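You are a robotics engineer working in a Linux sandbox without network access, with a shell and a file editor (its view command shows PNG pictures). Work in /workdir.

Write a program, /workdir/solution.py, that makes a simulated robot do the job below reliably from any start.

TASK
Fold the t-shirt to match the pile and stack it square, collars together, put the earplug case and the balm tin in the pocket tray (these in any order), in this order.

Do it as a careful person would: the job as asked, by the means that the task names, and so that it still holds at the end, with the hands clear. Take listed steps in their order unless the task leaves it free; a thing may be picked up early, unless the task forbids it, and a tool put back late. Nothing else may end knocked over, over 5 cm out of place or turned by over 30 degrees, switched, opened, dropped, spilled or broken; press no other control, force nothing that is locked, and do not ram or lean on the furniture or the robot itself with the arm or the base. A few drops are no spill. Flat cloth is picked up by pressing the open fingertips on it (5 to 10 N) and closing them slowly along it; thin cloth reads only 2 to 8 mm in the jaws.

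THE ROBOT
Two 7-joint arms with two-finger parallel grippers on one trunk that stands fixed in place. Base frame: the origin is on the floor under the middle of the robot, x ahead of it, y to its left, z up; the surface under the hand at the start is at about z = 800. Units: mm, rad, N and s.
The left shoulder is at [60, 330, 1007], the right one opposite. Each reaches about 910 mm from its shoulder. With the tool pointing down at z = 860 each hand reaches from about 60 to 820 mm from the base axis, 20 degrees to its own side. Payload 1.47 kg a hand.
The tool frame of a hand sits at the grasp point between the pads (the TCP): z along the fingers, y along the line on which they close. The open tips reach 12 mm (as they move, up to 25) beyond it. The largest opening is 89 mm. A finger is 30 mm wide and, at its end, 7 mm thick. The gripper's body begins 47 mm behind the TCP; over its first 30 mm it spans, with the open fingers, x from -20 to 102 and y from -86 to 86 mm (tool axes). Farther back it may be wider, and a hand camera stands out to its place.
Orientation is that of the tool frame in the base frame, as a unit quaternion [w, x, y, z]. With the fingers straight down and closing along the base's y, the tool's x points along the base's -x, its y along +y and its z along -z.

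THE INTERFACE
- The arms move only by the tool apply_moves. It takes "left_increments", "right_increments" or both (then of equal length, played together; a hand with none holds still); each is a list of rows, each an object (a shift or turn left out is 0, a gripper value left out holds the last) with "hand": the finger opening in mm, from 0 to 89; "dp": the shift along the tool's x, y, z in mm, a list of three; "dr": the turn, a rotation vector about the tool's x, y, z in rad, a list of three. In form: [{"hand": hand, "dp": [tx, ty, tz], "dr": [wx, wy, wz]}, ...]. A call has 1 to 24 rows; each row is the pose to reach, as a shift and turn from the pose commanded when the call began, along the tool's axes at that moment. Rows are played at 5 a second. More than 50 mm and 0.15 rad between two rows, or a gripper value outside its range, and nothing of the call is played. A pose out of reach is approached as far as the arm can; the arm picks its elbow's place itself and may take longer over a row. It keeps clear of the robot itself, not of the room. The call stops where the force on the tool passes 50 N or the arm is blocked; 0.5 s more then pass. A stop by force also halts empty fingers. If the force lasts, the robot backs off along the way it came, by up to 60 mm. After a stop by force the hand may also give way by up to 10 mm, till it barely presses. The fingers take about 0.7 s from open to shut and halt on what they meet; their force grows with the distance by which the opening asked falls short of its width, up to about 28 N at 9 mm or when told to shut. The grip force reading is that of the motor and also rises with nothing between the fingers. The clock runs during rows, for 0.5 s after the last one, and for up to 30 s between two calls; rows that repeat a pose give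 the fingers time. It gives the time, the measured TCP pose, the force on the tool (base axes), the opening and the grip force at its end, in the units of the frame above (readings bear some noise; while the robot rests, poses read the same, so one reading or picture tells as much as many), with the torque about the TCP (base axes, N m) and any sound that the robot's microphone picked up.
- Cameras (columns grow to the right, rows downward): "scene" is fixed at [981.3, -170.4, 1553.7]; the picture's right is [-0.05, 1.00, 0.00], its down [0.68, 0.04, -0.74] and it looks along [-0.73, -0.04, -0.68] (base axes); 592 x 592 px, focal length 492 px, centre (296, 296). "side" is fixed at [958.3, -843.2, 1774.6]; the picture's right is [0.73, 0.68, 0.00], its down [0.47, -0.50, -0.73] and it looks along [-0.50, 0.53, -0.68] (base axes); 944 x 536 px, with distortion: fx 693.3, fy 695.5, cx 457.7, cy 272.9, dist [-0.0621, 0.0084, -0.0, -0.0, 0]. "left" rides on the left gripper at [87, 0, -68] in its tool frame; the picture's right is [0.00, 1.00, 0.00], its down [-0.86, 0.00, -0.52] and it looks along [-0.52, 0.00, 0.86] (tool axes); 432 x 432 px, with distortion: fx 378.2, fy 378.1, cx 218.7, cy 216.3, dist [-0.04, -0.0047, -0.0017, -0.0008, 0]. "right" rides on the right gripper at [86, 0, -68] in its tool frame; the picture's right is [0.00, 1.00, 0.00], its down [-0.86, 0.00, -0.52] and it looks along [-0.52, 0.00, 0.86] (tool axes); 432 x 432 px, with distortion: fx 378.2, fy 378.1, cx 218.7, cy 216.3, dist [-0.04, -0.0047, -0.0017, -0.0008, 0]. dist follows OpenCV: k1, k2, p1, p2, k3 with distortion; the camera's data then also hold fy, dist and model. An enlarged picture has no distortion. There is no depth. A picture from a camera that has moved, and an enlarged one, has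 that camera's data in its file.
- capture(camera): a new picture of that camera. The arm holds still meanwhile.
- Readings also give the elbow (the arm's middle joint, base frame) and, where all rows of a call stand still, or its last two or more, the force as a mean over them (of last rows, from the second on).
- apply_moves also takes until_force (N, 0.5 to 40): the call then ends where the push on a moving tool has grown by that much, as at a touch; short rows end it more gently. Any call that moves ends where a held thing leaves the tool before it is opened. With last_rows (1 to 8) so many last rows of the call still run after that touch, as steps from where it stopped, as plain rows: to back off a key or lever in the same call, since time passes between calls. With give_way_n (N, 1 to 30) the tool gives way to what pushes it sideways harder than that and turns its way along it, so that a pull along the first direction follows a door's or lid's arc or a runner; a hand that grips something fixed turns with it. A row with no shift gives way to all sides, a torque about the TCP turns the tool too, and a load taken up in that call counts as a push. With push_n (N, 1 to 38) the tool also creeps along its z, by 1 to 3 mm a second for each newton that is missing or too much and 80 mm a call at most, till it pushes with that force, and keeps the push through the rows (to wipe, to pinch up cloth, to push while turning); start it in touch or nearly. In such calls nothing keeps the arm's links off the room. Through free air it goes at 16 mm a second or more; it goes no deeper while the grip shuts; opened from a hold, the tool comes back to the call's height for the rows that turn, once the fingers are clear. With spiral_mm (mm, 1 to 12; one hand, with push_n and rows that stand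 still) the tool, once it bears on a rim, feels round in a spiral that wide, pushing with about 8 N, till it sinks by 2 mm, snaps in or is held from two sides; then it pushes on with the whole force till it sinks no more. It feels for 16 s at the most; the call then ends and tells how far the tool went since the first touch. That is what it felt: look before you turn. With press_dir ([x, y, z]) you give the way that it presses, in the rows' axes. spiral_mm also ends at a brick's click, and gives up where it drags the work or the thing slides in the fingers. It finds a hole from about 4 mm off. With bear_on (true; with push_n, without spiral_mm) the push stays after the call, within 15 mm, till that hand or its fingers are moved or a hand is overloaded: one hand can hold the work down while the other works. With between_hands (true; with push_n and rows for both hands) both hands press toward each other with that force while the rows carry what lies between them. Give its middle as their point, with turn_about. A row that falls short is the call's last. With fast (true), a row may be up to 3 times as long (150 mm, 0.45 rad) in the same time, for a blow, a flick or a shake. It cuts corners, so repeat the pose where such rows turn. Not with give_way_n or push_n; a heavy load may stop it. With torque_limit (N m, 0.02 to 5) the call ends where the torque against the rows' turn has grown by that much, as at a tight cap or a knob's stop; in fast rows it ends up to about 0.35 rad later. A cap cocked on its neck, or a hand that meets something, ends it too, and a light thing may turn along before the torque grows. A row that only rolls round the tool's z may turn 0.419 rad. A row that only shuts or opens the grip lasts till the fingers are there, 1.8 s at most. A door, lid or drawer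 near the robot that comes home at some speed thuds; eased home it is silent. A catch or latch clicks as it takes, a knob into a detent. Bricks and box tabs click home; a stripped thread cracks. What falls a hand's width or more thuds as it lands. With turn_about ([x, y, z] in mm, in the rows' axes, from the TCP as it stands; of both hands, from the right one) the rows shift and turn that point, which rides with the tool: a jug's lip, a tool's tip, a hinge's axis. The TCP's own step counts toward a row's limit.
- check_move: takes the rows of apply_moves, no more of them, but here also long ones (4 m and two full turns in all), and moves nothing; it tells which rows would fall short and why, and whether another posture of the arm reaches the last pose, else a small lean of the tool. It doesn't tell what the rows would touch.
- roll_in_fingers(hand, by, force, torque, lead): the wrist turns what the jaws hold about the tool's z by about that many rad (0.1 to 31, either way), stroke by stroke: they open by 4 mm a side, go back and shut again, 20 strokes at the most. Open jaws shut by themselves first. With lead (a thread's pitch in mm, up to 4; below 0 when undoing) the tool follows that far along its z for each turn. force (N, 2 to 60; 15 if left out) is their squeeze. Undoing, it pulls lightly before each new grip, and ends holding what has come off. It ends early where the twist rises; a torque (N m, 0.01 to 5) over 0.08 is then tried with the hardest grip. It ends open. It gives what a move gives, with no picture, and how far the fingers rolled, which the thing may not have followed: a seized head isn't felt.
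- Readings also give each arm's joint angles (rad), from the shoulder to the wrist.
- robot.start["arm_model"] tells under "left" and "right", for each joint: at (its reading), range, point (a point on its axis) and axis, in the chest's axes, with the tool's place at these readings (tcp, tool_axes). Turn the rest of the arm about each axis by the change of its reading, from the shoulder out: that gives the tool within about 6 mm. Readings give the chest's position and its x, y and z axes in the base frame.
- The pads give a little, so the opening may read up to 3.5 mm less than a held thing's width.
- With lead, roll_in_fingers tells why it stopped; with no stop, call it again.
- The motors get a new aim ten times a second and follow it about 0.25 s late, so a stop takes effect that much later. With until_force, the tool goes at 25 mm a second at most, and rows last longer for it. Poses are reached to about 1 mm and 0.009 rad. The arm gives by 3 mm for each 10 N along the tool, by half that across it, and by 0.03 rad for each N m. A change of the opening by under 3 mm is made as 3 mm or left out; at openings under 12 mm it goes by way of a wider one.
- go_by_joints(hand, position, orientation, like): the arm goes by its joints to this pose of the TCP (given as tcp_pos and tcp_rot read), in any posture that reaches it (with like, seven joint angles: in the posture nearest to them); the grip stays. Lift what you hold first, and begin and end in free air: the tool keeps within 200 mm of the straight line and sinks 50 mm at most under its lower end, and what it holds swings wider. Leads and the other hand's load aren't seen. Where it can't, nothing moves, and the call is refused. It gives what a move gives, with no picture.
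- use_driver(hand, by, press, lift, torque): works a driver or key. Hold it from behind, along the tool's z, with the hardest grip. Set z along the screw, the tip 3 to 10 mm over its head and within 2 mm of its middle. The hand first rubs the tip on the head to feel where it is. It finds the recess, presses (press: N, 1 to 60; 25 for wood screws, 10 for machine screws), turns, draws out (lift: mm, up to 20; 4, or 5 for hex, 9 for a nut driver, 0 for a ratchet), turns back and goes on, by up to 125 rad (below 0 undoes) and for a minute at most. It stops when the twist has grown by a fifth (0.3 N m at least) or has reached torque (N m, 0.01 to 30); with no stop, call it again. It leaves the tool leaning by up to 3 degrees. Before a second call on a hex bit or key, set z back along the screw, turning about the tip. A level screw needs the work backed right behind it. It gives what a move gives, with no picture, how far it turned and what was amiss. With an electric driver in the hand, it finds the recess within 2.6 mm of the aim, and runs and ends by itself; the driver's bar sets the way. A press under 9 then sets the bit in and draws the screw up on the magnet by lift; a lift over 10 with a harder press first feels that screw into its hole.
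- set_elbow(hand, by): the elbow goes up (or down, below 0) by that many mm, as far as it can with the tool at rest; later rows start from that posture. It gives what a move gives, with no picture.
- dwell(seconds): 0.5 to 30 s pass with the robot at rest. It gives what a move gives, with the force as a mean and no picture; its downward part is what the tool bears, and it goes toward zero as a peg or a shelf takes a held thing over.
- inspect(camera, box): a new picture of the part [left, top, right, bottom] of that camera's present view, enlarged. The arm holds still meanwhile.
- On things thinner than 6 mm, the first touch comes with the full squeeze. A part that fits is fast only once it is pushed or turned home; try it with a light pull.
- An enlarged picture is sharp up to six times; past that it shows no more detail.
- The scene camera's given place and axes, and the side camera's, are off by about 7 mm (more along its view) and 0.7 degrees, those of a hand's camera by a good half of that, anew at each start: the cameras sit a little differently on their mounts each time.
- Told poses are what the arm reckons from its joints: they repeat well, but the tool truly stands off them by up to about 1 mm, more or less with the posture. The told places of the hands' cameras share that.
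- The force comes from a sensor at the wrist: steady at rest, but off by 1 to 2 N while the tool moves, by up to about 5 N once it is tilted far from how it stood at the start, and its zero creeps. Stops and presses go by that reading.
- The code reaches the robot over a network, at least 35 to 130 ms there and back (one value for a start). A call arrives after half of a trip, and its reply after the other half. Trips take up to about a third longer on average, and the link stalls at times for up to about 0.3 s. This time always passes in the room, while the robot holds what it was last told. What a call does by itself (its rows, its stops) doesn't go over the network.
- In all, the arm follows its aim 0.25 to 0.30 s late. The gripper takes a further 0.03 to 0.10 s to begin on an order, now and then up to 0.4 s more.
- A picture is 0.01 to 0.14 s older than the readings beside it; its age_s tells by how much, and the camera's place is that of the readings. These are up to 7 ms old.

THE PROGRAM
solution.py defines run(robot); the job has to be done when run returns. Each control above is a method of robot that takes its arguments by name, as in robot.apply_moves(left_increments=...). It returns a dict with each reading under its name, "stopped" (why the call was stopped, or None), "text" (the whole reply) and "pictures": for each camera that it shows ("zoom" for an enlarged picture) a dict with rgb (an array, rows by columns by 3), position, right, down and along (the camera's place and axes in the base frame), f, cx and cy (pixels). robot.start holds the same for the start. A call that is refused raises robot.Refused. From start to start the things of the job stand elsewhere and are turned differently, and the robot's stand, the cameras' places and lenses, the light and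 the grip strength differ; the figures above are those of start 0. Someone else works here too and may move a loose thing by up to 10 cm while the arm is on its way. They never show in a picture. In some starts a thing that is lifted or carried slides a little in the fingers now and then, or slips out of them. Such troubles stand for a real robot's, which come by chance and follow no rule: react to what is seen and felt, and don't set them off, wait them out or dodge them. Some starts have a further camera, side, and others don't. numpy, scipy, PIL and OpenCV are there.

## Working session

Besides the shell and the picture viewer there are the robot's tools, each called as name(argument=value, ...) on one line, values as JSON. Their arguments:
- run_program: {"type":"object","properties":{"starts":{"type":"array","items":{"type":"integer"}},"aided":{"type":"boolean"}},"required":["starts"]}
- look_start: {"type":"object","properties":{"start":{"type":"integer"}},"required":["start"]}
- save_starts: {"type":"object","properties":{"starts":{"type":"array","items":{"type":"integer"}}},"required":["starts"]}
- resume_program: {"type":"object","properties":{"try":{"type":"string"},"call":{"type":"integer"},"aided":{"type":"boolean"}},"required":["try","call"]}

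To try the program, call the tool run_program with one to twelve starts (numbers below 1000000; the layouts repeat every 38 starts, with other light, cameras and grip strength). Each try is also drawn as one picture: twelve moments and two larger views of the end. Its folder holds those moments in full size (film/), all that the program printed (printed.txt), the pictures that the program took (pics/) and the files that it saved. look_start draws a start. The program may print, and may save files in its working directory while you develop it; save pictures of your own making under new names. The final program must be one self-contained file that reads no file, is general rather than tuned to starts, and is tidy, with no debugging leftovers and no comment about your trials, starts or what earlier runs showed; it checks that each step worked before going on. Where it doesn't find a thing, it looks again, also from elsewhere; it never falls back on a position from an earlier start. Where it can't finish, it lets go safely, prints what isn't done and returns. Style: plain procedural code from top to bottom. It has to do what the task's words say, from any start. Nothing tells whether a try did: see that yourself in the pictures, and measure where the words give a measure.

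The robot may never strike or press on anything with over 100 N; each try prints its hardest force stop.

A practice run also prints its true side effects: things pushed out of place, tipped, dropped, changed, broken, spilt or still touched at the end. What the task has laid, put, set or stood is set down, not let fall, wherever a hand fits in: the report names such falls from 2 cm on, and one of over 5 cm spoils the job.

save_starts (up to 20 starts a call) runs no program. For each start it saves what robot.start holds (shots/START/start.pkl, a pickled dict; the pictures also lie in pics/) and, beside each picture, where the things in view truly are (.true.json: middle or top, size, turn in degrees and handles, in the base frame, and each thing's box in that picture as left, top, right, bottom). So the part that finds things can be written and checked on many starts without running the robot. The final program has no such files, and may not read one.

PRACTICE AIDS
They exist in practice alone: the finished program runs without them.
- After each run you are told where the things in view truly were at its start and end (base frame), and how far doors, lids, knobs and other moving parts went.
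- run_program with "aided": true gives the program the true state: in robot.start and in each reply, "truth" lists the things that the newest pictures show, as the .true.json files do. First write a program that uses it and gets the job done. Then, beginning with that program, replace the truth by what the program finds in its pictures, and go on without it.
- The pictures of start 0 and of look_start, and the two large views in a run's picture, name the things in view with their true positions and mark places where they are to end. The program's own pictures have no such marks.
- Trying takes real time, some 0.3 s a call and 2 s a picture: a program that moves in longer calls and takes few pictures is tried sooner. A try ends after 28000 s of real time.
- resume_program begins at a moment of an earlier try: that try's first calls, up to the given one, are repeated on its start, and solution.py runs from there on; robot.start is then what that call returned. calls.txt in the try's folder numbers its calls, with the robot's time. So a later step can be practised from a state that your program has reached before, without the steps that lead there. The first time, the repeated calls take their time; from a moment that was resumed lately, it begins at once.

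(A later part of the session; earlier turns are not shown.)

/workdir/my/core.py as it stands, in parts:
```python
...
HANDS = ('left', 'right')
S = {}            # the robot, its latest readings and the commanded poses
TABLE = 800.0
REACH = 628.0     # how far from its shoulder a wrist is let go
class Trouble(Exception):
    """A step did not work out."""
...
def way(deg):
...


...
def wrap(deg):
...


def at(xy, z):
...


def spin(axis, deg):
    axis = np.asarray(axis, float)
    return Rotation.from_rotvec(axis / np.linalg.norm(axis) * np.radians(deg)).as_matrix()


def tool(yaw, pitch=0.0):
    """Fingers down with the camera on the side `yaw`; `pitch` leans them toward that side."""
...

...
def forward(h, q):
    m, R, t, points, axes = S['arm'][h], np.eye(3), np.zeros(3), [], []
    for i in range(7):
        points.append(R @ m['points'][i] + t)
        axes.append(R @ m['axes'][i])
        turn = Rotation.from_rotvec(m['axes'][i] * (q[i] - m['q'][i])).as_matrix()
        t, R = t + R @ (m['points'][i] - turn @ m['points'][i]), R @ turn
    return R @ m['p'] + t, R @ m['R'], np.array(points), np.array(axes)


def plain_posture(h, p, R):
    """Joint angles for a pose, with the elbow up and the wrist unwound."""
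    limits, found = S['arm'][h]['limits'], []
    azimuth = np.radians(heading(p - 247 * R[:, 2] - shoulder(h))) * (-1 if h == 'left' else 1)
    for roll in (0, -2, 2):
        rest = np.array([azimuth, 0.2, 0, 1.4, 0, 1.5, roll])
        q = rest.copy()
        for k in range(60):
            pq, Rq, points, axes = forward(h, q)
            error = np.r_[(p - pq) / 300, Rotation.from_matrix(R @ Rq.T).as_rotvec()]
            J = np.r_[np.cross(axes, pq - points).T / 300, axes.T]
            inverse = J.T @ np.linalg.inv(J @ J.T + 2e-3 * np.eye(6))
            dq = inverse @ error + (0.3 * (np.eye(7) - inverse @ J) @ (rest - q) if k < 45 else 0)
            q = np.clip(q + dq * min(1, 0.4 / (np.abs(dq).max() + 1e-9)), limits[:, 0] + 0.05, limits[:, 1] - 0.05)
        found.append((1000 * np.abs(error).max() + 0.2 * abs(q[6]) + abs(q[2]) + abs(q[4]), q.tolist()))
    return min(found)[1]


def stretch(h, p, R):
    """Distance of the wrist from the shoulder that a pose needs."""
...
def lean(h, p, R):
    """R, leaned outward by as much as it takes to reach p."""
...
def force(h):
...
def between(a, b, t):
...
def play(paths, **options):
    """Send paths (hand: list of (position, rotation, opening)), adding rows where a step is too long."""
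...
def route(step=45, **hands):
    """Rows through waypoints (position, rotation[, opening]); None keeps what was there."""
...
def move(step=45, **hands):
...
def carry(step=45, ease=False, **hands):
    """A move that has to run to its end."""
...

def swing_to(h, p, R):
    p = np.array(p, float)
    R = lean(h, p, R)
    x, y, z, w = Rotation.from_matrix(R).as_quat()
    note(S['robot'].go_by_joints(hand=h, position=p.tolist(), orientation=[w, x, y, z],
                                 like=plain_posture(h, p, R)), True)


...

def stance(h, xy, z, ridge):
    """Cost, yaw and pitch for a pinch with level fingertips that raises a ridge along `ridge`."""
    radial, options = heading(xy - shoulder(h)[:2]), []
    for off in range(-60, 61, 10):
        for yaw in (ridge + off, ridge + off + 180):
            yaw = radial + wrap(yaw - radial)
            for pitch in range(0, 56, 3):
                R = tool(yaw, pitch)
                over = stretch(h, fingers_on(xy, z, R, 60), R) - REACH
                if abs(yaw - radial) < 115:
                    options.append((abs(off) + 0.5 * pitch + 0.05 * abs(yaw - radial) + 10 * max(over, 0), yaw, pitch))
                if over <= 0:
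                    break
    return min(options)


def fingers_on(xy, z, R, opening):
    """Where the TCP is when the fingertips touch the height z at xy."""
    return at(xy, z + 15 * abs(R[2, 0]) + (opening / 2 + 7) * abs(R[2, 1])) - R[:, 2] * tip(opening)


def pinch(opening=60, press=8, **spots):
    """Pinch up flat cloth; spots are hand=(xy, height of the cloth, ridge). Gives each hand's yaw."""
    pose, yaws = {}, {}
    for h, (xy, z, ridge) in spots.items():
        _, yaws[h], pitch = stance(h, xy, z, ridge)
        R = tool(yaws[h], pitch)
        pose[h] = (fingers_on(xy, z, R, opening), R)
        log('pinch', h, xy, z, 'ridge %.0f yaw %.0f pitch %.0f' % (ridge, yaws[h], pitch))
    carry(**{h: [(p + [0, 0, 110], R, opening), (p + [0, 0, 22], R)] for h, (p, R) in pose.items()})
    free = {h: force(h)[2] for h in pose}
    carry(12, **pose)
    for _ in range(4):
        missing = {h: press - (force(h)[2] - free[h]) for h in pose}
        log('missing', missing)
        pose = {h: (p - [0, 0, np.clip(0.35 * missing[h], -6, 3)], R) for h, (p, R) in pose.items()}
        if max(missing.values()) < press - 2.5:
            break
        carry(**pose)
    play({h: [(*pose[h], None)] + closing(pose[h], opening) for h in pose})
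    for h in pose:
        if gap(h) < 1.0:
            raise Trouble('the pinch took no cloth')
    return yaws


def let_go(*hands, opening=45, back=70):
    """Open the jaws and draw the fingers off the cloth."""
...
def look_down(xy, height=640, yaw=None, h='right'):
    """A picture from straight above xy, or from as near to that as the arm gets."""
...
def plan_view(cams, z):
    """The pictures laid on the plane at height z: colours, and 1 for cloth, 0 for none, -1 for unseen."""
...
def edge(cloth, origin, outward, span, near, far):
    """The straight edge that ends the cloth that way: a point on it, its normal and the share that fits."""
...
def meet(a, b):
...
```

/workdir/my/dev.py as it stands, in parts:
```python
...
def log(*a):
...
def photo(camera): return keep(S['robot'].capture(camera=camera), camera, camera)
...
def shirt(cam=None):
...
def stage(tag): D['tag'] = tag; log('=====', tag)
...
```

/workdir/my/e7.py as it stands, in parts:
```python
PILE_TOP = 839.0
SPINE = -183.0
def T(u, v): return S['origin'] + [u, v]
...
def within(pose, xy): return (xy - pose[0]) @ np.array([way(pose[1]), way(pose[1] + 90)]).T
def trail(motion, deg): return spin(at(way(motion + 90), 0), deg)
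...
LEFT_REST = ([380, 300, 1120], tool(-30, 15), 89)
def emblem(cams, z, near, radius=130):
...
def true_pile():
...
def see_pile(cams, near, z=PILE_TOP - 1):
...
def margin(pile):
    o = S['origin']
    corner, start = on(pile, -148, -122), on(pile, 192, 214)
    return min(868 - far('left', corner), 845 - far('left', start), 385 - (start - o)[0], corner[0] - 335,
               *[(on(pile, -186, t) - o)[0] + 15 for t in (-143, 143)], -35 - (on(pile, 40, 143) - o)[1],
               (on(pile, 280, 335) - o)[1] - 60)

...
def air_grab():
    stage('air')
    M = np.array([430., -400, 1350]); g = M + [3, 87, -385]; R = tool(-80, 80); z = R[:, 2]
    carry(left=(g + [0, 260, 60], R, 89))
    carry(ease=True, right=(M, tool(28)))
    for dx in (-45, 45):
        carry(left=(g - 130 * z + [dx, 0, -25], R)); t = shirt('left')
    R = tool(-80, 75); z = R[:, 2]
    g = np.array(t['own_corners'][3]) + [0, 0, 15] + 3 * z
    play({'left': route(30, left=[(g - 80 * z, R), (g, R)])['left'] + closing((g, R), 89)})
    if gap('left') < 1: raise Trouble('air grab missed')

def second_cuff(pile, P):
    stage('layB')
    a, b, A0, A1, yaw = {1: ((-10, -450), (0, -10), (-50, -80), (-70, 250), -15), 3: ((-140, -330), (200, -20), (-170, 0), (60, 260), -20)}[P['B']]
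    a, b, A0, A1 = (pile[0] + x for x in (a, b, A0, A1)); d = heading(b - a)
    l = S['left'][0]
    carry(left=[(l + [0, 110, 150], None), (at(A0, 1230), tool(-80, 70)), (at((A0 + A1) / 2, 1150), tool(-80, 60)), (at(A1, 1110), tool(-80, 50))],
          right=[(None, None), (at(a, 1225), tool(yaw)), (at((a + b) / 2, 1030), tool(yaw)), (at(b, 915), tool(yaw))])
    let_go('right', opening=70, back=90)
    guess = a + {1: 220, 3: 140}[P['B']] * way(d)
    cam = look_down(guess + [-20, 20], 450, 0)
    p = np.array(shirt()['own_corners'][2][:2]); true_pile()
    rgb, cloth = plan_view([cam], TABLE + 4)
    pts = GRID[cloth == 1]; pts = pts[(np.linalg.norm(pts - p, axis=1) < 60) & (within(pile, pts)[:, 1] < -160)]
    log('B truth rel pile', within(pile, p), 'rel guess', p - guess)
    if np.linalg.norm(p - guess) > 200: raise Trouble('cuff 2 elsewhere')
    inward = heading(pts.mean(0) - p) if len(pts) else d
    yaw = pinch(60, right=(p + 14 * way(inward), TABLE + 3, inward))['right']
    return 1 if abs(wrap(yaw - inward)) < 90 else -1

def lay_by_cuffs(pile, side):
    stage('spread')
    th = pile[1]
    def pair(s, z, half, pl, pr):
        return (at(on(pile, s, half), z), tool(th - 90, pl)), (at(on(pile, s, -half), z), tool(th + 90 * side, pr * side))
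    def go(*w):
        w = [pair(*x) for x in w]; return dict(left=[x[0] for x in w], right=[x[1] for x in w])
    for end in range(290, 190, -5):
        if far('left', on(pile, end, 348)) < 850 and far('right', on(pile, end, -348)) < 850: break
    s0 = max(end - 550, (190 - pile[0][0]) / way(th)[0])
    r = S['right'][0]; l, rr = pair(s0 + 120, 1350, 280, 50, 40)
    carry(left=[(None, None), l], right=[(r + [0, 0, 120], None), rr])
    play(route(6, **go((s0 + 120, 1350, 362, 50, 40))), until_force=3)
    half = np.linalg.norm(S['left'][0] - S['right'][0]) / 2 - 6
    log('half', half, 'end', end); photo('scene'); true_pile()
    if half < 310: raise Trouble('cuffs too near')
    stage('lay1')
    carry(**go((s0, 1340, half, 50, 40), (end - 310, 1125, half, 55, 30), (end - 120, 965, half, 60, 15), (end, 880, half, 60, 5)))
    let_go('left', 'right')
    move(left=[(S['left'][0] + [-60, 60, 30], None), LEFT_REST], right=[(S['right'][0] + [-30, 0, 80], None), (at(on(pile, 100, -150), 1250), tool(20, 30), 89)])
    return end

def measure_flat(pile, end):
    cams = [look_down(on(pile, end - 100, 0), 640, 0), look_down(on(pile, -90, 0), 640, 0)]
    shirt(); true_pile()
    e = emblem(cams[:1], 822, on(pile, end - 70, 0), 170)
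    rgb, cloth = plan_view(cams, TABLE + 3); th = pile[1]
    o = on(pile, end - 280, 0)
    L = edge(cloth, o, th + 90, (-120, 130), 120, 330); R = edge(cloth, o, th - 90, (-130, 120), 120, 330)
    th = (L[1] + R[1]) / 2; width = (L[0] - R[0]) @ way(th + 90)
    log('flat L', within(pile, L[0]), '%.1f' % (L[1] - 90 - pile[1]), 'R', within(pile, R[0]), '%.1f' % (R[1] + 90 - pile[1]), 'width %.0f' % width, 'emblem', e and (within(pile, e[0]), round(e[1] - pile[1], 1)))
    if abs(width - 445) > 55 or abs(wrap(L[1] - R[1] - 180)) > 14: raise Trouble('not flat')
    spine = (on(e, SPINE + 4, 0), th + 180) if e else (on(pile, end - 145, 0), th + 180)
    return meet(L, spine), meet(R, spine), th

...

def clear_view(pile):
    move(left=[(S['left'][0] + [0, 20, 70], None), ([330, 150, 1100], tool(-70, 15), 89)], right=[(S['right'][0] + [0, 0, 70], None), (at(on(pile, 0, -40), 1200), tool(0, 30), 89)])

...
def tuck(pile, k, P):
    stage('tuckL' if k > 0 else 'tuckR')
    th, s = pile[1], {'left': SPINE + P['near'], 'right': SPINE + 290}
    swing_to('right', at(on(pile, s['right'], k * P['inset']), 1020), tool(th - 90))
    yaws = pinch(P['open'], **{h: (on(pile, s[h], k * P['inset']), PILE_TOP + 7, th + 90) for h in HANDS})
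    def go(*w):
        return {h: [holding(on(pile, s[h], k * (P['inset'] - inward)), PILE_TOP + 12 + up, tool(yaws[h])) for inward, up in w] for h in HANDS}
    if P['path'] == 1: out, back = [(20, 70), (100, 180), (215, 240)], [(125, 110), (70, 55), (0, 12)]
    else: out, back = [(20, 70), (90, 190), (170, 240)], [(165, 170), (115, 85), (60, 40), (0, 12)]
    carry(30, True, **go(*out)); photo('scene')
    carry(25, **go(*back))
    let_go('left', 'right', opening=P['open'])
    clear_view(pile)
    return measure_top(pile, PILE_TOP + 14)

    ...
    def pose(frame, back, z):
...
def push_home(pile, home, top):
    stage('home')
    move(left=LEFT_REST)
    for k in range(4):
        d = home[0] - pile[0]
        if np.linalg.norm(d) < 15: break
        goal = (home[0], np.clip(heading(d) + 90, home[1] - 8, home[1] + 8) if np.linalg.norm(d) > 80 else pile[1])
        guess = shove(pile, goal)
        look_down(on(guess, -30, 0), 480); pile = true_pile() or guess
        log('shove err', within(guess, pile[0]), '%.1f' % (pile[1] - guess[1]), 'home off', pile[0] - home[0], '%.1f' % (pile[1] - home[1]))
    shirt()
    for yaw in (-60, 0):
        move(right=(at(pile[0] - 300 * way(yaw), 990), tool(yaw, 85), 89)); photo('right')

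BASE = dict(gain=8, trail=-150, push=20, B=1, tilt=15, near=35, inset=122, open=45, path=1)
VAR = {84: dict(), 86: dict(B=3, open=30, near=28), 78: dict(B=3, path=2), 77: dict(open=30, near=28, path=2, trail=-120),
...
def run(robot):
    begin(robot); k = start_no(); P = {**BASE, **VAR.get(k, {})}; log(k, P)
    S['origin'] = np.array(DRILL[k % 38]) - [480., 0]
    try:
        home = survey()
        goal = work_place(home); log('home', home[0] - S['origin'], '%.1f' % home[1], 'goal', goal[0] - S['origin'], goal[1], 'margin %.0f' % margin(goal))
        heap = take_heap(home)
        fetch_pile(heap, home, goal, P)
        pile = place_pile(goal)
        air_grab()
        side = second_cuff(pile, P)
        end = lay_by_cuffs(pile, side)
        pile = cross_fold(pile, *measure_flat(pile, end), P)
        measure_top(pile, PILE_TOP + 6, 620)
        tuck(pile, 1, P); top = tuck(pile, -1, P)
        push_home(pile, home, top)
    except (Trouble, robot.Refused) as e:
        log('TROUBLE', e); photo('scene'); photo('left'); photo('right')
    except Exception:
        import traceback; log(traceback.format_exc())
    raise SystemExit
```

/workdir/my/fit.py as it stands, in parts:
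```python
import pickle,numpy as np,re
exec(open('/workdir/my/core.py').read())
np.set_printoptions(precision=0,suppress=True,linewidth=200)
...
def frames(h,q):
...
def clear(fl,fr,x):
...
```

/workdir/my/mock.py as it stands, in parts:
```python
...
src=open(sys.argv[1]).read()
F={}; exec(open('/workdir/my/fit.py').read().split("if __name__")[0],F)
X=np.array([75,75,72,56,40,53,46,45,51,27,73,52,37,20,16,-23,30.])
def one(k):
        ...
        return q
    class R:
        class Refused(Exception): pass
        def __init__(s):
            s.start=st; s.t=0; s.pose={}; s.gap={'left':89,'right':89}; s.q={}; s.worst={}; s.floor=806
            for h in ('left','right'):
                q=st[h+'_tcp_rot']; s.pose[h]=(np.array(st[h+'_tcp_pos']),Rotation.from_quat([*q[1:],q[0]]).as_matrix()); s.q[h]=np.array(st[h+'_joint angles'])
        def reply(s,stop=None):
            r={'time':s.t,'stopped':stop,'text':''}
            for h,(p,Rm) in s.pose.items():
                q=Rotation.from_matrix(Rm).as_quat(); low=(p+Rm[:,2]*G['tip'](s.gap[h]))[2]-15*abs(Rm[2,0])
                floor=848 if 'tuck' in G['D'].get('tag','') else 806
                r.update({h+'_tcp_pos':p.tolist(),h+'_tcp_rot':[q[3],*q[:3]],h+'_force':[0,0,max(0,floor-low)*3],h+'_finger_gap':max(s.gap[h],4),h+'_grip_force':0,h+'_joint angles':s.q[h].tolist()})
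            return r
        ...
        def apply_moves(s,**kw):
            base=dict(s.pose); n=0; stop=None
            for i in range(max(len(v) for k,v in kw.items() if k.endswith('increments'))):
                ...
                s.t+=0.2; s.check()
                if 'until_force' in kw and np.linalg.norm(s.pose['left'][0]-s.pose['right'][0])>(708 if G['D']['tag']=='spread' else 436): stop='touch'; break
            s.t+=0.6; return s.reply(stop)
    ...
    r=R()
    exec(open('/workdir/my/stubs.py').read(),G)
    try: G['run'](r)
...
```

```bash
cd /workdir; python3 - <<'EOF'
exec(open('/workdir/my/fit.py').read().split("if __name__")[0])
np.set_printoptions(precision=2,suppress=True,linewidth=200)
for h in HANDS: print(h,S['arm'][h]['limits'].T, S['arm'][h]['axes'], S['arm'][h]['points'])
for h,p,R in (('left',[400,330,1150],tool(-80,60)),('left',[400,330,1150],tool(-80,100)),('left',[380,300,1120],tool(-30,15)),('left',[400,-200,900],tool(-90,20)),('right',[600,-200,1000],tool(-90)),('right',[600,-200,1000],tool(90)),('right',[600,-200,1000],tool(0))):
    print(h,p,np.array(plain_posture(h,np.array(p),R)))
EOF
grep -h "limit" runs/013_*/log.txt runs/011_*/log.txt | cut -c100-330 | sort | uniq -c | sort -rn | head
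```

```text
left [[-3.05 -2.02 -3.05 -0.05 -3.05 -1.66 -3.05]
 [ 3.05  2.06  3.05  3.16  3.05  3.11  3.05]] [[ 0.    0.   -1.  ]
 [ 0.58  0.82  0.  ]
 [-0.06  0.04 -1.  ]
 [ 0.75  0.66 -0.02]
 [-0.65  0.75  0.08]
 [ 0.75  0.66  0.  ]
 [ 0.   -0.    1.  ]] [[  60.2  330.  1007. ]
 [  60.2  330.  1007. ]
 [  76.7  318.4 1299.3]
 [ 111.   278.9 1295.8]
 [ 339.9   17.6 1347.2]
 [ 339.9   17.6 1347.2]
 [ 389.8  -39.8 1250.2]]
right [[-3.05 -2.02 -3.05 -0.05 -3.05 -1.66 -3.05]
 [ 3.05  2.06  3.05  3.16  3.05  3.11  3.05]] [[ 0.    0.    1.  ]
 [ 0.93  0.38  0.  ]
 [-0.14  0.35  0.93]
 [ 0.62  0.76 -0.19]
 [ 0.76 -0.64 -0.12]
 [ 0.65  0.76 -0.  ]
 [-0.    0.   -1.  ]] [[  60.2 -330.  1007. ]
 [  60.2 -330.  1007. ]
 [  18.7 -227.4 1278.3]
 [  59.4 -255.9 1295.3]
 [ 335.7 -469.7 1330.7]
 [ 335.7 -469.7 1330.7]
 [ 393.7 -518.8 1233.7]]
left [400, 330, 1150] [-0.51 -0.35 -0.11  2.14  0.9   1.82 -1.99]
left [400, 330, 1150] [-0.67 -0.12 -0.11  2.35  1.31  2.14 -2.25]
left [380, 300, 1120] [ 0.14 -0.72 -0.09  2.28  0.06  1.34 -0.46]
left [400, -200, 900] [ 0.76  0.42  0.22  1.79  0.18  0.66 -0.75]
right [600, -200, 1000] [ 0.22  0.27  0.02  1.6  -0.01  1.27  1.81]
right [600, -200, 1000] [ 0.29  0.27 -0.07  1.6   0.02  1.27 -1.35]
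right [600, -200, 1000] [ 0.26  0.27 -0.02  1.6   0.01  1.27  0.23]
      1 topped in row 8 (left hand): the force on the tool passed its limit at 59 N (the readings are from after the stop) (hand on the other arm); the commanded pose is now the measured one
      1 pped in row 9 (left hand): the force on the tool passed its limit at 61 N (the readings are from after the stop) (hand on the other arm); the commanded pose is now the measured one left hand out of reach, approached as far as the a
      1 pped in row 5 (right hand): the force on the tool passed its limit at 56 N (the readings are from after the stop) (hand on the other arm); the commanded pose is now the measured one left hand out of reach, approached as far as the 
      1 pped in row 12 (left hand): the force on the tool passed its limit at 72 N (the readings are from after the stop) (hand on the other arm); the commanded pose is now the measured one left hand out of reach, approached as far as the 
      1 opped in row 7 (right hand): the force on the tool passed its limit at 59 N (the readings are from after the stop) (hand on the other arm); the commanded pose is now the measured one left hand out of reach, approached as far as the
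      1 opped in row 5 (right hand): the force on the tool passed its limit at 50 N (the readings are from after the stop) (hand on the other arm); the commanded pose is now the measured one
      1 opped in row 10 (right hand): the force on the tool passed its limit at 54 N (the readings are from after the stop) (hand on the other arm); the commanded pose is now the measured one left hand out of reach, approached as far as th
      1 ed in row 6 (left hand): the force on the tool passed its limit at 50 N (the readings are from after the stop); the commanded pose is now the measured one left hand out of reach, approached as far as the arm can: row 6 (row 6: the 
      1 e readings are from after the stop) (hand on the other arm); the commanded pose is now the measured one
```

```bash
cd /workdir; python3 - <<'EOF'
s=open('my/core.py').read()
s=s.replace('''def spin(axis, deg):
    axis = np.asarray(axis, float)
    return Rotation.from_rotvec(axis / np.linalg.norm(axis) * np.radians(deg)).as_matrix()
''','''def spin(axis, deg):
    axis = np.asarray(axis, float)
    return cv2.Rodrigues(axis / np.linalg.norm(axis) * np.radians(deg))[0]
''')
s=s.replace("turn = Rotation.from_rotvec(m['axes'][i] * (q[i] - m['q'][i])).as_matrix()","turn = cv2.Rodrigues(m['axes'][i] * (q[i] - m['q'][i]))[0]")
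s=s.replace('''def plain_posture(h, p, R):
    """Joint angles for a pose, with the elbow up and the wrist unwound."""''','''def plain_posture(h, p, R, out):
    """Joint angles for a pose, with the wrist unwound and the elbow up or swung out by `out` rad."""''')
s=s.replace("rest = np.array([azimuth, 0.2, 0, 1.4, 0, 1.5, roll])","rest = np.array([azimuth - out, 0.2 + 0.4 * abs(out), out, 1.4, 0, 1.5, roll])")
s=s.replace("0.2 * abs(q[6]) + abs(q[2]) + abs(q[4]), q.tolist()","0.2 * abs(q[6]) + abs(q[2] - out) + abs(q[4]), q.tolist()")
s=s.replace("def swing_to(h, p, R):","def swing_to(h, p, R, out=0.0):").replace("like=plain_posture(h, p, R))","like=plain_posture(h, p, R, out))")
open('my/core.py','w').write(s)
EOF
cat > my/arm.py <<'EOF'
exec(open('/workdir/my/fit.py').read().split("if __name__")[0])
X=np.array([75,75,72,56,40,53,46,45,51,27,73,52,37,20,16,-23,30.])
def cross(a,b): return a[:,[1,2,0]]*b[:,[2,0,1]]-a[:,[2,0,1]]*b[:,[1,2,0]]
def ik(h,q,p,Rm,n):
    lim=S['arm'][h]['limits']
    for it in range(n):
        pq,Rq,P,A=forward(h,q)
        e=np.r_[(p-pq)/1000,cv2.Rodrigues(Rm@Rq.T)[0].ravel()]; J=np.r_[cross(A,pq-P).T/1000,A.T]
        for _ in range(2):
            dq=J.T@np.linalg.solve(J@J.T+1e-4*np.eye(6),e); dq*=min(1,0.3/(abs(dq).max()+1e-9))
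            bad=((q+dq<lim[:,0])|(q+dq>lim[:,1]))
            if not bad.any(): break
            J=J*~bad
        q=np.clip(q+dq,lim[:,0],lim[:,1])
    return q
def track(h,p0,R0,out,way_):
    R0=lean(h,p0,R0); q=ik(h,np.array(plain_posture(h,p0,R0,out)),p0,R0,5); a=(p0,R0); fr=[]; lm=9
    for w,n in way_:
        b=(w[0],lean(h,*w))
        for i in range(n):
            p,R=between(a,b,(i+1)/n); q=ik(h,q,p,lean(h,p,R),2); fr.append(frames(h,q))
            lim=S['arm'][h]['limits']; lm=min(lm,np.minimum(q-lim[:,0],lim[:,1]-q).min())
        a=b
    return fr,lm,q
def on(pose, s, t): return pose[0] + s * way(pose[1]) + t * way(pose[1] + 90)
def holding(xy, z, R): return at(xy, z) - 18 * R[:, 2], R
EOF
cat > my/t6.py <<'EOF'
exec(open('/workdir/my/arm.py').read())
import sys
cases=[(357,-190,178,-176,-3),(257,-190,206,-176,3),(207,-40,246,-284,6),(257,-90,226,-208,6),(307,10,230,-280,6),(357,-40,230,-208,6),(207,10,246,-300,6)]
for x0,dy,u,v,th in cases[int(sys.argv[1])::2]:
    pile=(np.array([x0+u,dy+v],float),th); res={}
    for k in (1,-1):
        def way_(h,s,R): return [(holding(on(pile,s,k*(122-i)),851+up,R),n) for i,up,n in ((0,100,4),(0,0,2),(100,180,3),(215,240,2),(125,110,2),(0,12,3))]
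        Ls={}; Rs={}
        for pitch in (15,30,45):
            for out in (0,0.7):
                R=tool(th-90,pitch); xy=on(pile,-148,k*122); Ls[pitch,out]=track('left',at(xy+[0,120],1100),R,out,way_('left',-148,R))
        for yaw in (-90,90):
            for out in (0.7,1.3):
                R=tool(th+yaw); xy=on(pile,107,k*122); Rs[yaw,out]=track('right',at(xy+[-40,-100],1100),R,out,way_('right',107,R))
        print((x0,dy),k,' Lmargin',[round(a[1],1) for a in Ls.values()])
        for b in Rs: print('    R',b,'lim %.1f'%Rs[b][1],['%s:%.0f'%(a,min(clear(f,g,X).min() for f,g in zip(Ls[a][0][3:],Rs[b][0][3:]))) for a in Ls],flush=True)
EOF
(python3 my/t6.py 0 > /tmp/a.txt 2>&1 & python3 my/t6.py 1 > /tmp/b.txt 2>&1; wait); cat /tmp/a.txt /tmp/b.txt | tr -d "'" | sed 's/np.float64//g'
```

```text
(357, -190) 1  Lmargin [(1.0), (1.0), (1.0), (1.0), (0.9), (1.0)]
    R (-90, 0.7) lim 1.0 [(15, 0):16, (15, 0.7):16, (30, 0):30, (30, 0.7):30, (45, 0):47, (45, 0.7):48]
    R (-90, 1.3) lim 0.9 [(15, 0):37, (15, 0.7):37, (30, 0):50, (30, 0.7):50, (45, 0):61, (45, 0.7):61]
    R (90, 0.7) lim 1.0 [(15, 0):20, (15, 0.7):20, (30, 0):34, (30, 0.7):34, (45, 0):52, (45, 0.7):52]
    R (90, 1.3) lim 1.0 [(15, 0):34, (15, 0.7):33, (30, 0):47, (30, 0.7):47, (45, 0):62, (45, 0.7):63]
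(357, -190) -1  Lmargin [(0.9), (0.8), (0.9), (0.8), (0.9), (0.8)]
    R (-90, 0.7) lim 1.0 [(15, 0):36, (15, 0.7):52, (30, 0):45, (30, 0.7):67, (45, 0):50, (45, 0.7):79]
    R (-90, 1.3) lim 1.0 [(15, 0):30, (15, 0.7):55, (30, 0):38, (30, 0.7):62, (45, 0):45, (45, 0.7):73]
    R (90, 0.7) lim 1.0 [(15, 0):39, (15, 0.7):48, (30, 0):47, (30, 0.7):71, (45, 0):53, (45, 0.7):82]
    R (90, 1.3) lim 1.0 [(15, 0):29, (15, 0.7):55, (30, 0):38, (30, 0.7):61, (45, 0):44, (45, 0.7):73]
(207, -40) 1  Lmargin [(1.0), (0.9), (1.0), (1.0), (0.8), (0.8)]
    R (-90, 0.7) lim 1.1 [(15, 0):-6, (15, 0.7):-6, (30, 0):38, (30, 0.7):42, (45, 0):45, (45, 0.7):62]
    R (-90, 1.3) lim 0.8 [(15, 0):-57, (15, 0.7):-48, (30, 0):-53, (30, 0.7):-31, (45, 0):-50, (45, 0.7):-31]
    R (90, 0.7) lim 1.1 [(15, 0):-8, (15, 0.7):-8, (30, 0):34, (30, 0.7):39, (45, 0):40, (45, 0.7):59]
    R (90, 1.3) lim 1.1 [(15, 0):20, (15, 0.7):20, (30, 0):51, (30, 0.7):51, (45, 0):49, (45, 0.7):49]
(207, -40) -1  Lmargin [(1.0), (0.9), (1.0), (0.9), (1.1), (1.0)]
    R (-90, 0.7) lim 1.2 [(15, 0):-5, (15, 0.7):-5, (30, 0):12, (30, 0.7):28, (45, 0):-1, (45, 0.7):28]
    R (-90, 1.3) lim 1.2 [(15, 0):-7, (15, 0.7):10, (30, 0):3, (30, 0.7):20, (45, 0):-4, (45, 0.7):25]
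    R (90, 0.7) lim 1.1 [(15, 0):-3, (15, 0.7):-3, (30, 0):9, (30, 0.7):25, (45, 0):-2, (45, 0.7):27]
    R (90, 1.3) lim 1.2 [(15, 0):-8, (15, 0.7):9, (30, 0):2, (30, 0.7):19, (45, 0):-4, (45, 0.7):25]
(307, 10) 1  Lmargin [(1.0), (1.0), (1.0), (1.0), (0.9), (0.9)]
    R (-90, 0.7) lim 1.0 [(15, 0):22, (15, 0.7):22, (30, 0):36, (30, 0.7):36, (45, 0):57, (45, 0.7):57]
    R (-90, 1.3) lim 0.8 [(15, 0):43, (15, 0.7):43, (30, 0):54, (30, 0.7):55, (45, 0):65, (45, 0.7):66]
    R (90, 0.7) lim 1.0 [(15, 0):28, (15, 0.7):28, (30, 0):39, (30, 0.7):39, (45, 0):60, (45, 0.7):60]
    R (90, 1.3) lim 1.0 [(15, 0):41, (15, 0.7):41, (30, 0):52, (30, 0.7):52, (45, 0):67, (45, 0.7):67]
(307, 10) -1  Lmargin [(1.0), (0.9), (1.0), (1.0), (1.1), (1.0)]
    R (-90, 0.7) lim 1.0 [(15, 0):15, (15, 0.7):15, (30, 0):64, (30, 0.7):64, (45, 0):90, (45, 0.7):110]
    R (-90, 1.3) lim 1.0 [(15, 0):55, (15, 0.7):55, (30, 0):96, (30, 0.7):96, (45, 0):75, (45, 0.7):104]
    R (90, 0.7) lim 1.0 [(15, 0):23, (15, 0.7):23, (30, 0):71, (30, 0.7):71, (45, 0):85, (45, 0.7):113]
    R (90, 1.3) lim 0.9 [(15, 0):62, (15, 0.7):62, (30, 0):94, (30, 0.7):101, (45, 0):73, (45, 0.7):104]
(207, 10) 1  Lmargin [(1.0), (0.9), (0.9), (0.8), (0.7), (0.1)]
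    R (-90, 0.7) lim 1.0 [(15, 0):10, (15, 0.7):10, (30, 0):28, (30, 0.7):28, (45, 0):59, (45, 0.7):50]
    R (-90, 1.3) lim 0.9 [(15, 0):-40, (15, 0.7):-40, (30, 0):-37, (30, 0.7):-36, (45, 0):-30, (45, 0.7):-9]
    R (90, 0.7) lim 1.2 [(15, 0):8, (15, 0.7):8, (30, 0):25, (30, 0.7):26, (45, 0):56, (45, 0.7):48]
    R (90, 1.3) lim 1.2 [(15, 0):36, (15, 0.7):36, (30, 0):53, (30, 0.7):53, (45, 0):57, (45, 0.7):54]
(207, 10) -1  Lmargin [(1.0), (0.9), (1.1), (1.0), (1.1), (1.0)]
    R (-90, 0.7) lim 1.2 [(15, 0):-9, (15, 0.7):-9, (30, 0):22, (30, 0.7):42, (45, 0):4, (45, 0.7):35]
    R (-90, 1.3) lim 1.1 [(15, 0):11, (15, 0.7):11, (30, 0):15, (30, 0.7):36, (45, 0):3, (45, 0.7):35]
    R (90, 0.7) lim 1.1 [(15, 0):-8, (15, 0.7):-8, (30, 0):20, (30, 0.7):40, (45, 0):3, (45, 0.7):35]
    R (90, 1.3) lim 1.2 [(15, 0):13, (15, 0.7):20, (30, 0):15, (30, 0.7):35, (45, 0):3, (45, 0.7):35]
(257, -190) 1  Lmargin [(1.0), (0.9), (1.0), (1.0), (0.9), (1.0)]
    R (-90, 0.7) lim 1.1 [(15, 0):3, (15, 0.7):3, (30, 0):42, (30, 0.7):43, (45, 0):42, (45, 0.7):54]
    R (-90, 1.3) lim 0.6 [(15, 0):-60, (15, 0.7):-50, (30, 0):-65, (30, 0.7):-44, (45, 0):-67, (45, 0.7):-55]
    R (90, 0.7) lim 1.1 [(15, 0):2, (15, 0.7):2, (30, 0):40, (30, 0.7):41, (45, 0):40, (45, 0.7):52]
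    R (90, 1.3) lim 1.2 [(15, 0):28, (15, 0.7):28, (30, 0):61, (30, 0.7):61, (45, 0):60, (45, 0.7):60]
(257, -190) -1  Lmargin [(0.9), (0.8), (0.9), (0.8), (0.9), (0.8)]
    R (-90, 0.7) lim 1.3 [(15, 0):-10, (15, 0.7):4, (30, 0):-4, (30, 0.7):19, (45, 0):6, (45, 0.7):26]
    R (-90, 1.3) lim 1.2 [(15, 0):-17, (15, 0.7):6, (30, 0):-12, (30, 0.7):12, (45, 0):-2, (45, 0.7):19]
    R (90, 0.7) lim 1.1 [(15, 0):-13, (15, 0.7):8, (30, 0):-8, (30, 0.7):16, (45, 0):3, (45, 0.7):23]
    R (90, 1.3) lim 1.3 [(15, 0):-18, (15, 0.7):6, (30, 0):-13, (30, 0.7):12, (45, 0):-2, (45, 0.7):19]
(257, -90) 1  Lmargin [(1.0), (0.9), (1.0), (0.9), (0.8), (0.1)]
    R (-90, 0.7) lim 1.0 [(15, 0):13, (15, 0.7):13, (30, 0):42, (30, 0.7):42, (45, 0):62, (45, 0.7):69]
    R (-90, 1.3) lim 0.7 [(15, 0):-66, (15, 0.7):-66, (30, 0):-51, (30, 0.7):-46, (45, 0):-53, (45, 0.7):-28]
    R (90, 0.7) lim 1.3 [(15, 0):14, (15, 0.7):14, (30, 0):43, (30, 0.7):43, (45, 0):62, (45, 0.7):69]
    R (90, 1.3) lim 1.3 [(15, 0):43, (15, 0.7):43, (30, 0):61, (30, 0.7):61, (45, 0):85, (45, 0.7):88]
(257, -90) -1  Lmargin [(1.0), (0.9), (1.0), (1.0), (1.1), (1.1)]
    R (-90, 0.7) lim 1.2 [(15, 0):4, (15, 0.7):4, (30, 0):52, (30, 0.7):62, (45, 0):32, (45, 0.7):59]
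    R (-90, 1.3) lim 1.1 [(15, 0):28, (15, 0.7):28, (30, 0):41, (30, 0.7):57, (45, 0):26, (45, 0.7):54]
    R (90, 0.7) lim 1.2 [(15, 0):9, (15, 0.7):9, (30, 0):48, (30, 0.7):63, (45, 0):30, (45, 0.7):57]
    R (90, 1.3) lim 1.3 [(15, 0):28, (15, 0.7):39, (30, 0):39, (30, 0.7):55, (45, 0):26, (45, 0.7):53]
(357, -40) 1  Lmargin [(1.0), (1.0), (1.0), (1.0), (1.0), (0.9)]
    R (-90, 0.7) lim 1.0 [(15, 0):28, (15, 0.7):28, (30, 0):43, (30, 0.7):44, (45, 0):67, (45, 0.7):68]
    R (-90, 1.3) lim 0.9 [(15, 0):46, (15, 0.7):46, (30, 0):55, (30, 0.7):55, (45, 0):76, (45, 0.7):76]
    R (90, 0.7) lim 1.0 [(15, 0):23, (15, 0.7):23, (30, 0):40, (30, 0.7):40, (45, 0):64, (45, 0.7):64]
    R (90, 1.3) lim 0.9 [(15, 0):49, (15, 0.7):49, (30, 0):57, (30, 0.7):58, (45, 0):77, (45, 0.7):77]
(357, -40) -1  Lmargin [(1.0), (0.9), (1.0), (1.0), (1.1), (1.0)]
    R (-90, 0.7) lim 1.0 [(15, 0):28, (15, 0.7):28, (30, 0):66, (30, 0.7):66, (45, 0):104, (45, 0.7):109]
    R (-90, 1.3) lim 0.9 [(15, 0):43, (15, 0.7):43, (30, 0):77, (30, 0.7):77, (45, 0):115, (45, 0.7):115]
    R (90, 0.7) lim 1.0 [(15, 0):22, (15, 0.7):22, (30, 0):63, (30, 0.7):63, (45, 0):97, (45, 0.7):106]
    R (90, 1.3) lim 0.9 [(15, 0):45, (15, 0.7):45, (30, 0):79, (30, 0.7):79, (45, 0):113, (45, 0.7):113]
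```

```bash
cd /workdir; python3 - <<'EOF'
s=open('my/core.py').read()
a=s.index('def stance('); b=s.index('def fingers_on')
s=s[:a]+s[b:]
a=s.index('def pinch('); b=s.index("    free = {h: force(h)[2] for h in pose}")
s=s[:a]+'''def pinch(opening=60, press=8, **spots):
    """Pinch up flat cloth; spots are hand=(xy, height of the cloth, yaw, least pitch)."""
    pose = {}
    for h, (xy, z, yaw, least) in sorted(spots.items(), reverse=True):
        for pitch in range(least, 62, 2):
            R = tool(yaw, pitch)
            pose[h] = (fingers_on(xy, z, R, opening), R)
            if stretch(h, *pose[h]) <= REACH:
                break
        log('pinch', h, xy, z, 'yaw %.0f pitch %.0f' % (yaw, pitch))
        if len(spots) == 2:
            swing_to(h, at(xy + ([0, 140] if h == 'left' else [-20, -100]), 1080), R, 0.7)
    carry(**{h: [(p + [0, 0, 90], R, opening), (p + [0, 0, 22], R)] for h, (p, R) in pose.items()})
'''+s[b:]
s=s.replace('''            raise Trouble('the pinch took no cloth')
    return yaws
''','''            raise Trouble('the pinch took no cloth')
''')
open('my/core.py','w').write(s)

s=open('my/e7.py').read()
s=s.replace("corner[0] - 335,","0.6 * (corner[0] - 345),").replace(""", -35 - (on(pile, 40, 143) - o)[1],
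               (on(pile, 280, 335) - o)[1] - 60)""",""", -35 - (on(pile, 40, 143) - o)[1])""")
s=s.replace("""    yaw = pinch(60, right=(p + 14 * way(inward), TABLE + 3, inward))['right']
    return 1 if abs(wrap(yaw - inward)) < 90 else -1
""","""    pinch(60, right=(p + 14 * way(inward), TABLE + 3, np.clip(inward, 20, 110), 0))
""")
a=s.index('def lay_by_cuffs'); b=s.index('def clear_view')
s=s[:a]+'''def lay_by_cuffs(pile, P):
    stage('spread')
    th, end, off = pile[1], P['end'], -80
    def go(*w):
        return {h: [(at(on(pile, s, off + k * half), z), tool(th - 90 * k, pitch[k < 0])) for s, z, half, *pitch in w] for h, k in (('left', 1), ('right', -1))}
    s0 = max(end - 480, (215 - on(pile, 0, off + 300)[0]) / way(th)[0])
    first = go((s0 + 120, 1350, 280, 50, 40))
    carry(left=[(None, None)] + first['left'], right=[(S['right'][0] + [0, 0, 120], None)] + first['right'])
    play(route(6, **go((s0 + 120, 1350, 362, 50, 40))), until_force=3)
    half = np.linalg.norm(S['left'][0] - S['right'][0]) / 2 - 6
    log('half', half, 's0', s0); photo('scene'); true_pile()
    if half < 310: raise Trouble('cuffs too near')
    stage('lay1')
    carry(**go((s0, 1340, half, 50, 40), (s0, min(1330, PILE_TOP + 0.93 * (end - s0)), half, 50, 40), (end - 120, 965, half, 60, 15), (end, 895, half, 60, 5)))
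    let_go('left', 'right')
    move(left=[(S['left'][0] + [-60, 60, 30], None), LEFT_REST], right=[(S['right'][0] + [-30, 0, 80], None), (at(on(pile, 50, -150), 1250), tool(20, 30), 89)])
    return on(pile, end, off), th

def measure_flat(pile, chord):
    cams = [look_down(on(chord, -170, 0), 660, 0)]
    shirt(); true_pile()
    e = emblem(cams, PILE_TOP + 3, on(chord, -30, 0), 170)
    rgb, cloth = plan_view(cams, TABLE + 3)
    R = edge(cloth, on(chord, -200, 0), pile[1] - 90, (-80, 80), 120, 330)
    log('flat R', within(chord, R[0]), '%.1f' % (R[1] + 90 - pile[1]), 'emblem', e and (within(chord, e[0]), round(e[1] - pile[1], 1)))
    if not e: raise Trouble('not flat')
    th = (e[1] + R[1] + 90) / 2; e = (e[0], th)
    spine = (on(e, SPINE, 0), th + 180)
    t = min(205, 126 - within(pile, spine[0])[1])
    return on(e, SPINE, t), meet(R, spine) + (238 - t) * way(th + 90), th, t

def cross_fold(pile, l, r, th, half, P):
    stage('lay2')
    pinch(60, left=(l, PILE_TOP + 3, th - 90, 15), right=(r, TABLE + 3, th - 90, 0))
    def go(*w):
        return {h: [holding(on(pose, s, k * half), z, trail(pose[1] + 180, tilt) @ tool(pose[1] - 90, 15 * (k > 0))) for pose, s, z, half, tilt in w]
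                for h, k in (('left', 1), ('right', -1))}
    here = ((l + r) / 2, th); flat = np.linalg.norm(l - r) / 2
    carry(ease=True, **go((here, 0, 920, flat + 3, 0), (here, 40, 1120, half - 6, 0), (pile, SPINE + 330, 1235, half - 6, 0)))
    play(route(3, **go((pile, SPINE + 330, 1235, half + 12, 0))), until_force=2.5)
    taut = np.linalg.norm(S['left'][0] + 18 * S['left'][1][:, 2] - S['right'][0] - 18 * S['right'][1][:, 2]) / 2; log('flat half %.0f meant %.0f taut half %.0f' % (flat, half, taut))
    half = taut - 3
    photo('scene'); old = pile; pile = see_pile([photo('right')], pile[0]); log('pile moved', within(old, pile[0]), '%.1f' % (pile[1] - old[1]))
    t = P['tilt']
    carry(**go((pile, SPINE + 372, 1225, half, 0), (pile, SPINE + 350, 1182, half, 0), (pile, SPINE + 200, 1032, half, t / 2), (pile, SPINE + 60, 905, half, t), (pile, SPINE + 2, 852, half, t)))
    let_go('left', 'right')
    clear_view(pile)
    return pile

'''+s[b:]
s=s.replace("""    swing_to('right', at(on(pile, s['right'], k * P['inset']), 1020), tool(th - 90))
    yaws = pinch(P['open'], **{h: (on(pile, s[h], k * P['inset']), PILE_TOP + 7, th + 90) for h in HANDS})
""","""    hand = {'left': (th - 90, 42), 'right': (th + 90, 0)}
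    pinch(P['open'], **{h: (on(pile, s[h], k * P['inset']), PILE_TOP + 7, *hand[h]) for h in HANDS})
""").replace("PILE_TOP + 12 + up, tool(yaws[h]))","PILE_TOP + 12 + up, R[h])").replace("""    def go(*w):
        return {h: [holding(on(pile, s[h], k *""","""    R = {h: S[h][1] for h in HANDS}
    def go(*w):
        return {h: [holding(on(pile, s[h], k *""")
s=s.replace("""    for yaw in (-60, 0):
        move(right=(at(pile[0] - 300 * way(yaw), 990), tool(yaw, 85), 89)); photo('right')
""","""    move(right=(at(pile[0] - 330 * way(-60), 1020), tool(-60, 80), 89)); photo('right')
""")
s=s.replace("""        side = second_cuff(pile, P)
        end = lay_by_cuffs(pile, side)
        pile = cross_fold(pile, *measure_flat(pile, end), P)""","""        second_cuff(pile, P)
        chord = lay_by_cuffs(pile, P)
        pile = cross_fold(pile, *measure_flat(pile, chord), P)""")
s=s.replace("BASE = dict(","BASE = dict(end=130, ")
s=s.replace("""    move(left=[(S['left'][0] + [0, 20, 70], None), ([330, 150, 1100], tool(-70, 15), 89)], right=[(S['right'][0] + [0, 0, 70], None), (at(on(pile, 0, -40), 1200), tool(0, 30), 89)])""",
"""    move(left=[(S['left'][0] + [20, 20, 70], None), ([400, 160, 1080], tool(-60, 20), 89)], right=[(S['right'][0] + [0, 0, 70], None), (at(on(pile, 60, -100), 1150), None)])
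    swing_to('right', at(on(pile, -30, -40), 1230), tool(0, 30))
    move(right=(None, None, 89))""")
s=s.replace("""    stage('air')
""","""    stage('air')
    swing_to('left', [420, 60, 1080], tool(-80, 70), 0.5)
""")
open('my/e7.py','w').write(s)
s=open('my/mock.py').read()
a=s.index('    def ik('); b=s.index('    class R:')
s=s[:a]+"    ik=F['ik']\n"+s[b:]
s=s.replace("""exec(open('/workdir/my/fit.py').read().split("if __name__")[0],F)""","exec(open('/workdir/my/arm.py').read(),F)")
s=s.replace("floor=848 if 'tuck' in G['D'].get('tag','') else 806","floor=848 if 'tuck' in G['D'].get('tag','') or (h=='left' and G['D'].get('tag')=='lay2') else 806")
s=s.replace("else 436)","else 414)")
open('my/mock.py','w').write(s)
s=open('my/stubs.py').read()
s=s[:s.index('def measure_flat')]+'''def measure_flat(pile, chord):
    look_down(on(chord, -170, 0), 660, 0)
    return on(chord, -174, 205), on(chord, -174, -180), pile[1], 205
'''
open('my/stubs.py','w').write(s)
EOF
cat my/core.py my/dev.py my/e7.py > solution.py; (python3 my/mock.py solution.py 84 86 78 77 81 > /tmp/a.txt 2>&1 &  python3 my/mock.py solution.py 82 76 85 87 103 > /tmp/b.txt 2>&1; wait); cat /tmp/a.txt /tmp/b.txt
```

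```text
84 (837, -190) t=210 home [ 263. -665.] 7.0 goal [ 178. -176.] -3 margin -3 
   ('layB', 'reach left') 654 at [ 485. -446. 1230.] 
   ('layB', 'limit left') j4 -0.04 at [ 484. -422. 1219.] 
   ('spread', 'limit left') j4 -0.04 at [ 465. -116. 1110.] 
   ('lay1', 'limit left') j4 -0.04 at [ 298.  -79. 1347.] 
   ('lay2', 'limit left') j4 -0.04 at [ 380.  300. 1120.]  
86 (737, -190) t=209 home [ 257. -701.] 3.2 goal [ 210. -176.] 6 margin -8 
   ('lay1', 'limit right') j7 -3.04 at [ 313. -815. 1148.] 
   ('lay2', 'arms') 34 j7-elbow at [ 252. -155.  992.] [ 285. -587.  995.] q [-1.4, -0.6, 0.4, 2.5, 0.5, 1.2, 0.2] 
   ('tuckR', 'arms') 20 fore2-sh at [ 324. -490.  878.] [ 586. -476.  884.] q [-0.9, 0.4, 0.7, 1.8, -0.3, 1.0, -1.7] 
   ('home', 'limit right') j1 -3.05 at [ 471. -812. 1108.] 
   ('home', 'own base right') 3 at [ 348. -598. 1020.]  
78 (687, -40) t=204 home [ 247. -664.] 0.5 goal [ 254. -288.] 15 margin 1 
   ('lay2', 'arms') 19 j7-upper at [ 206. -162.  957.] [ 317. -578.  960.] q [-1.4, -0.5, 0.4, 2.5, 0.5, 1.1, 0.1] 
   ('tuckR', 'arms') 34 fore2-sh at [ 347. -473.  879.] [ 596. -418.  884.] q [-0.8, 0.4, 0.7, 1.9, -0.3, 1.0, -1.8] 
   ('home', 'own base right') -56 at [ 289. -418. 1020.] 
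   ('home', 'limit right') j4 3.16 at [ 289. -418. 1020.] 
   ('home', 'link low right') 794 at [ 289. -418. 1020.]  
77 (737, -90) t=207 home [ 265. -682.] -7.2 goal [ 234. -208.] 15 margin 21 
   ('home', 'own base right') -56 at [ 357. -487. 1020.] 
   ('home', 'limit right') j4 3.13 at [ 357. -487. 1020.]  
81 (787, 10) t=205 home [ 248. -699.] 11.5 goal [ 230. -280.] 15 margin 25 
   ('tuckL', 'arms') 31 hand-fore2 at [ 415. -387. 1104.] [ 664. -332. 1109.] q [-0.3, 0.6, 0.6, 0.9, -0.3, 1.7, -1.7] 
   ('home', 'own base right') -11 at [ 390. -404. 1020.]  
82 (737, -140) t=207 home [ 276. -667.] -7.9 goal [ 222. -196.] 9 margin 4 
   ('home', 'limit right') j1 -3.05 at [ 408. -618. 1079.]  
76 (737, -40) t=205 home [ 266. -661.] 5.1 goal [ 234. -256.] 15 margin 21 
   ('home', 'own base right') -39 at [ 358. -415. 1020.] 
   ('home', 'link low right') 843 at [ 358. -415. 1020.]  
85 (837, -40) t=208 home [ 228. -686.] -1.0 goal [ 230. -208.] 15 margin 24 
   ('tuckL', 'arms') 29 hand-fore2 at [ 458. -366. 1104.] [ 714. -310. 1109.] q [-0.3, 0.6, 0.5, 0.9, -0.3, 1.5, -1.7] 
   ('home', 'own base right') -2 at [ 420. -441. 1020.]  
87 (787, -190) t=206 home [ 255. -671.] -9.2 goal [ 186. -180.] 0 margin -2 
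   ('lay1', 'limit right') j7 -3.03 at [ 247. -800. 1190.] 
   ('home', 'limit right') j1 -3.05 at [ 410. -607. 1040.]  
103 (687, 10) t=207 home [ 242. -699.] -8.9 goal [ 254. -300.] 15 margin 1 
   ('lay2', 'arms') 29 j7-elbow at [ 216. -114.  992.] [ 317. -540.  995.] q [-1.3, -0.7, 0.4, 2.5, 0.5, 1.2, 0.2] 
   ('tuckL', 'arms') 34 fore2-elbow at [ 346. -405. 1104.] [ 588. -352. 1109.] q [-0.6, 0.2, 0.7, 1.4, -0.2, 1.6, -1.8] 
   ('home', 'own base right') -13 at [ 284. -403. 1020.] 
   ('home', 'limit right') j3 3.04 at [ 297. -435. 1040.]  
```

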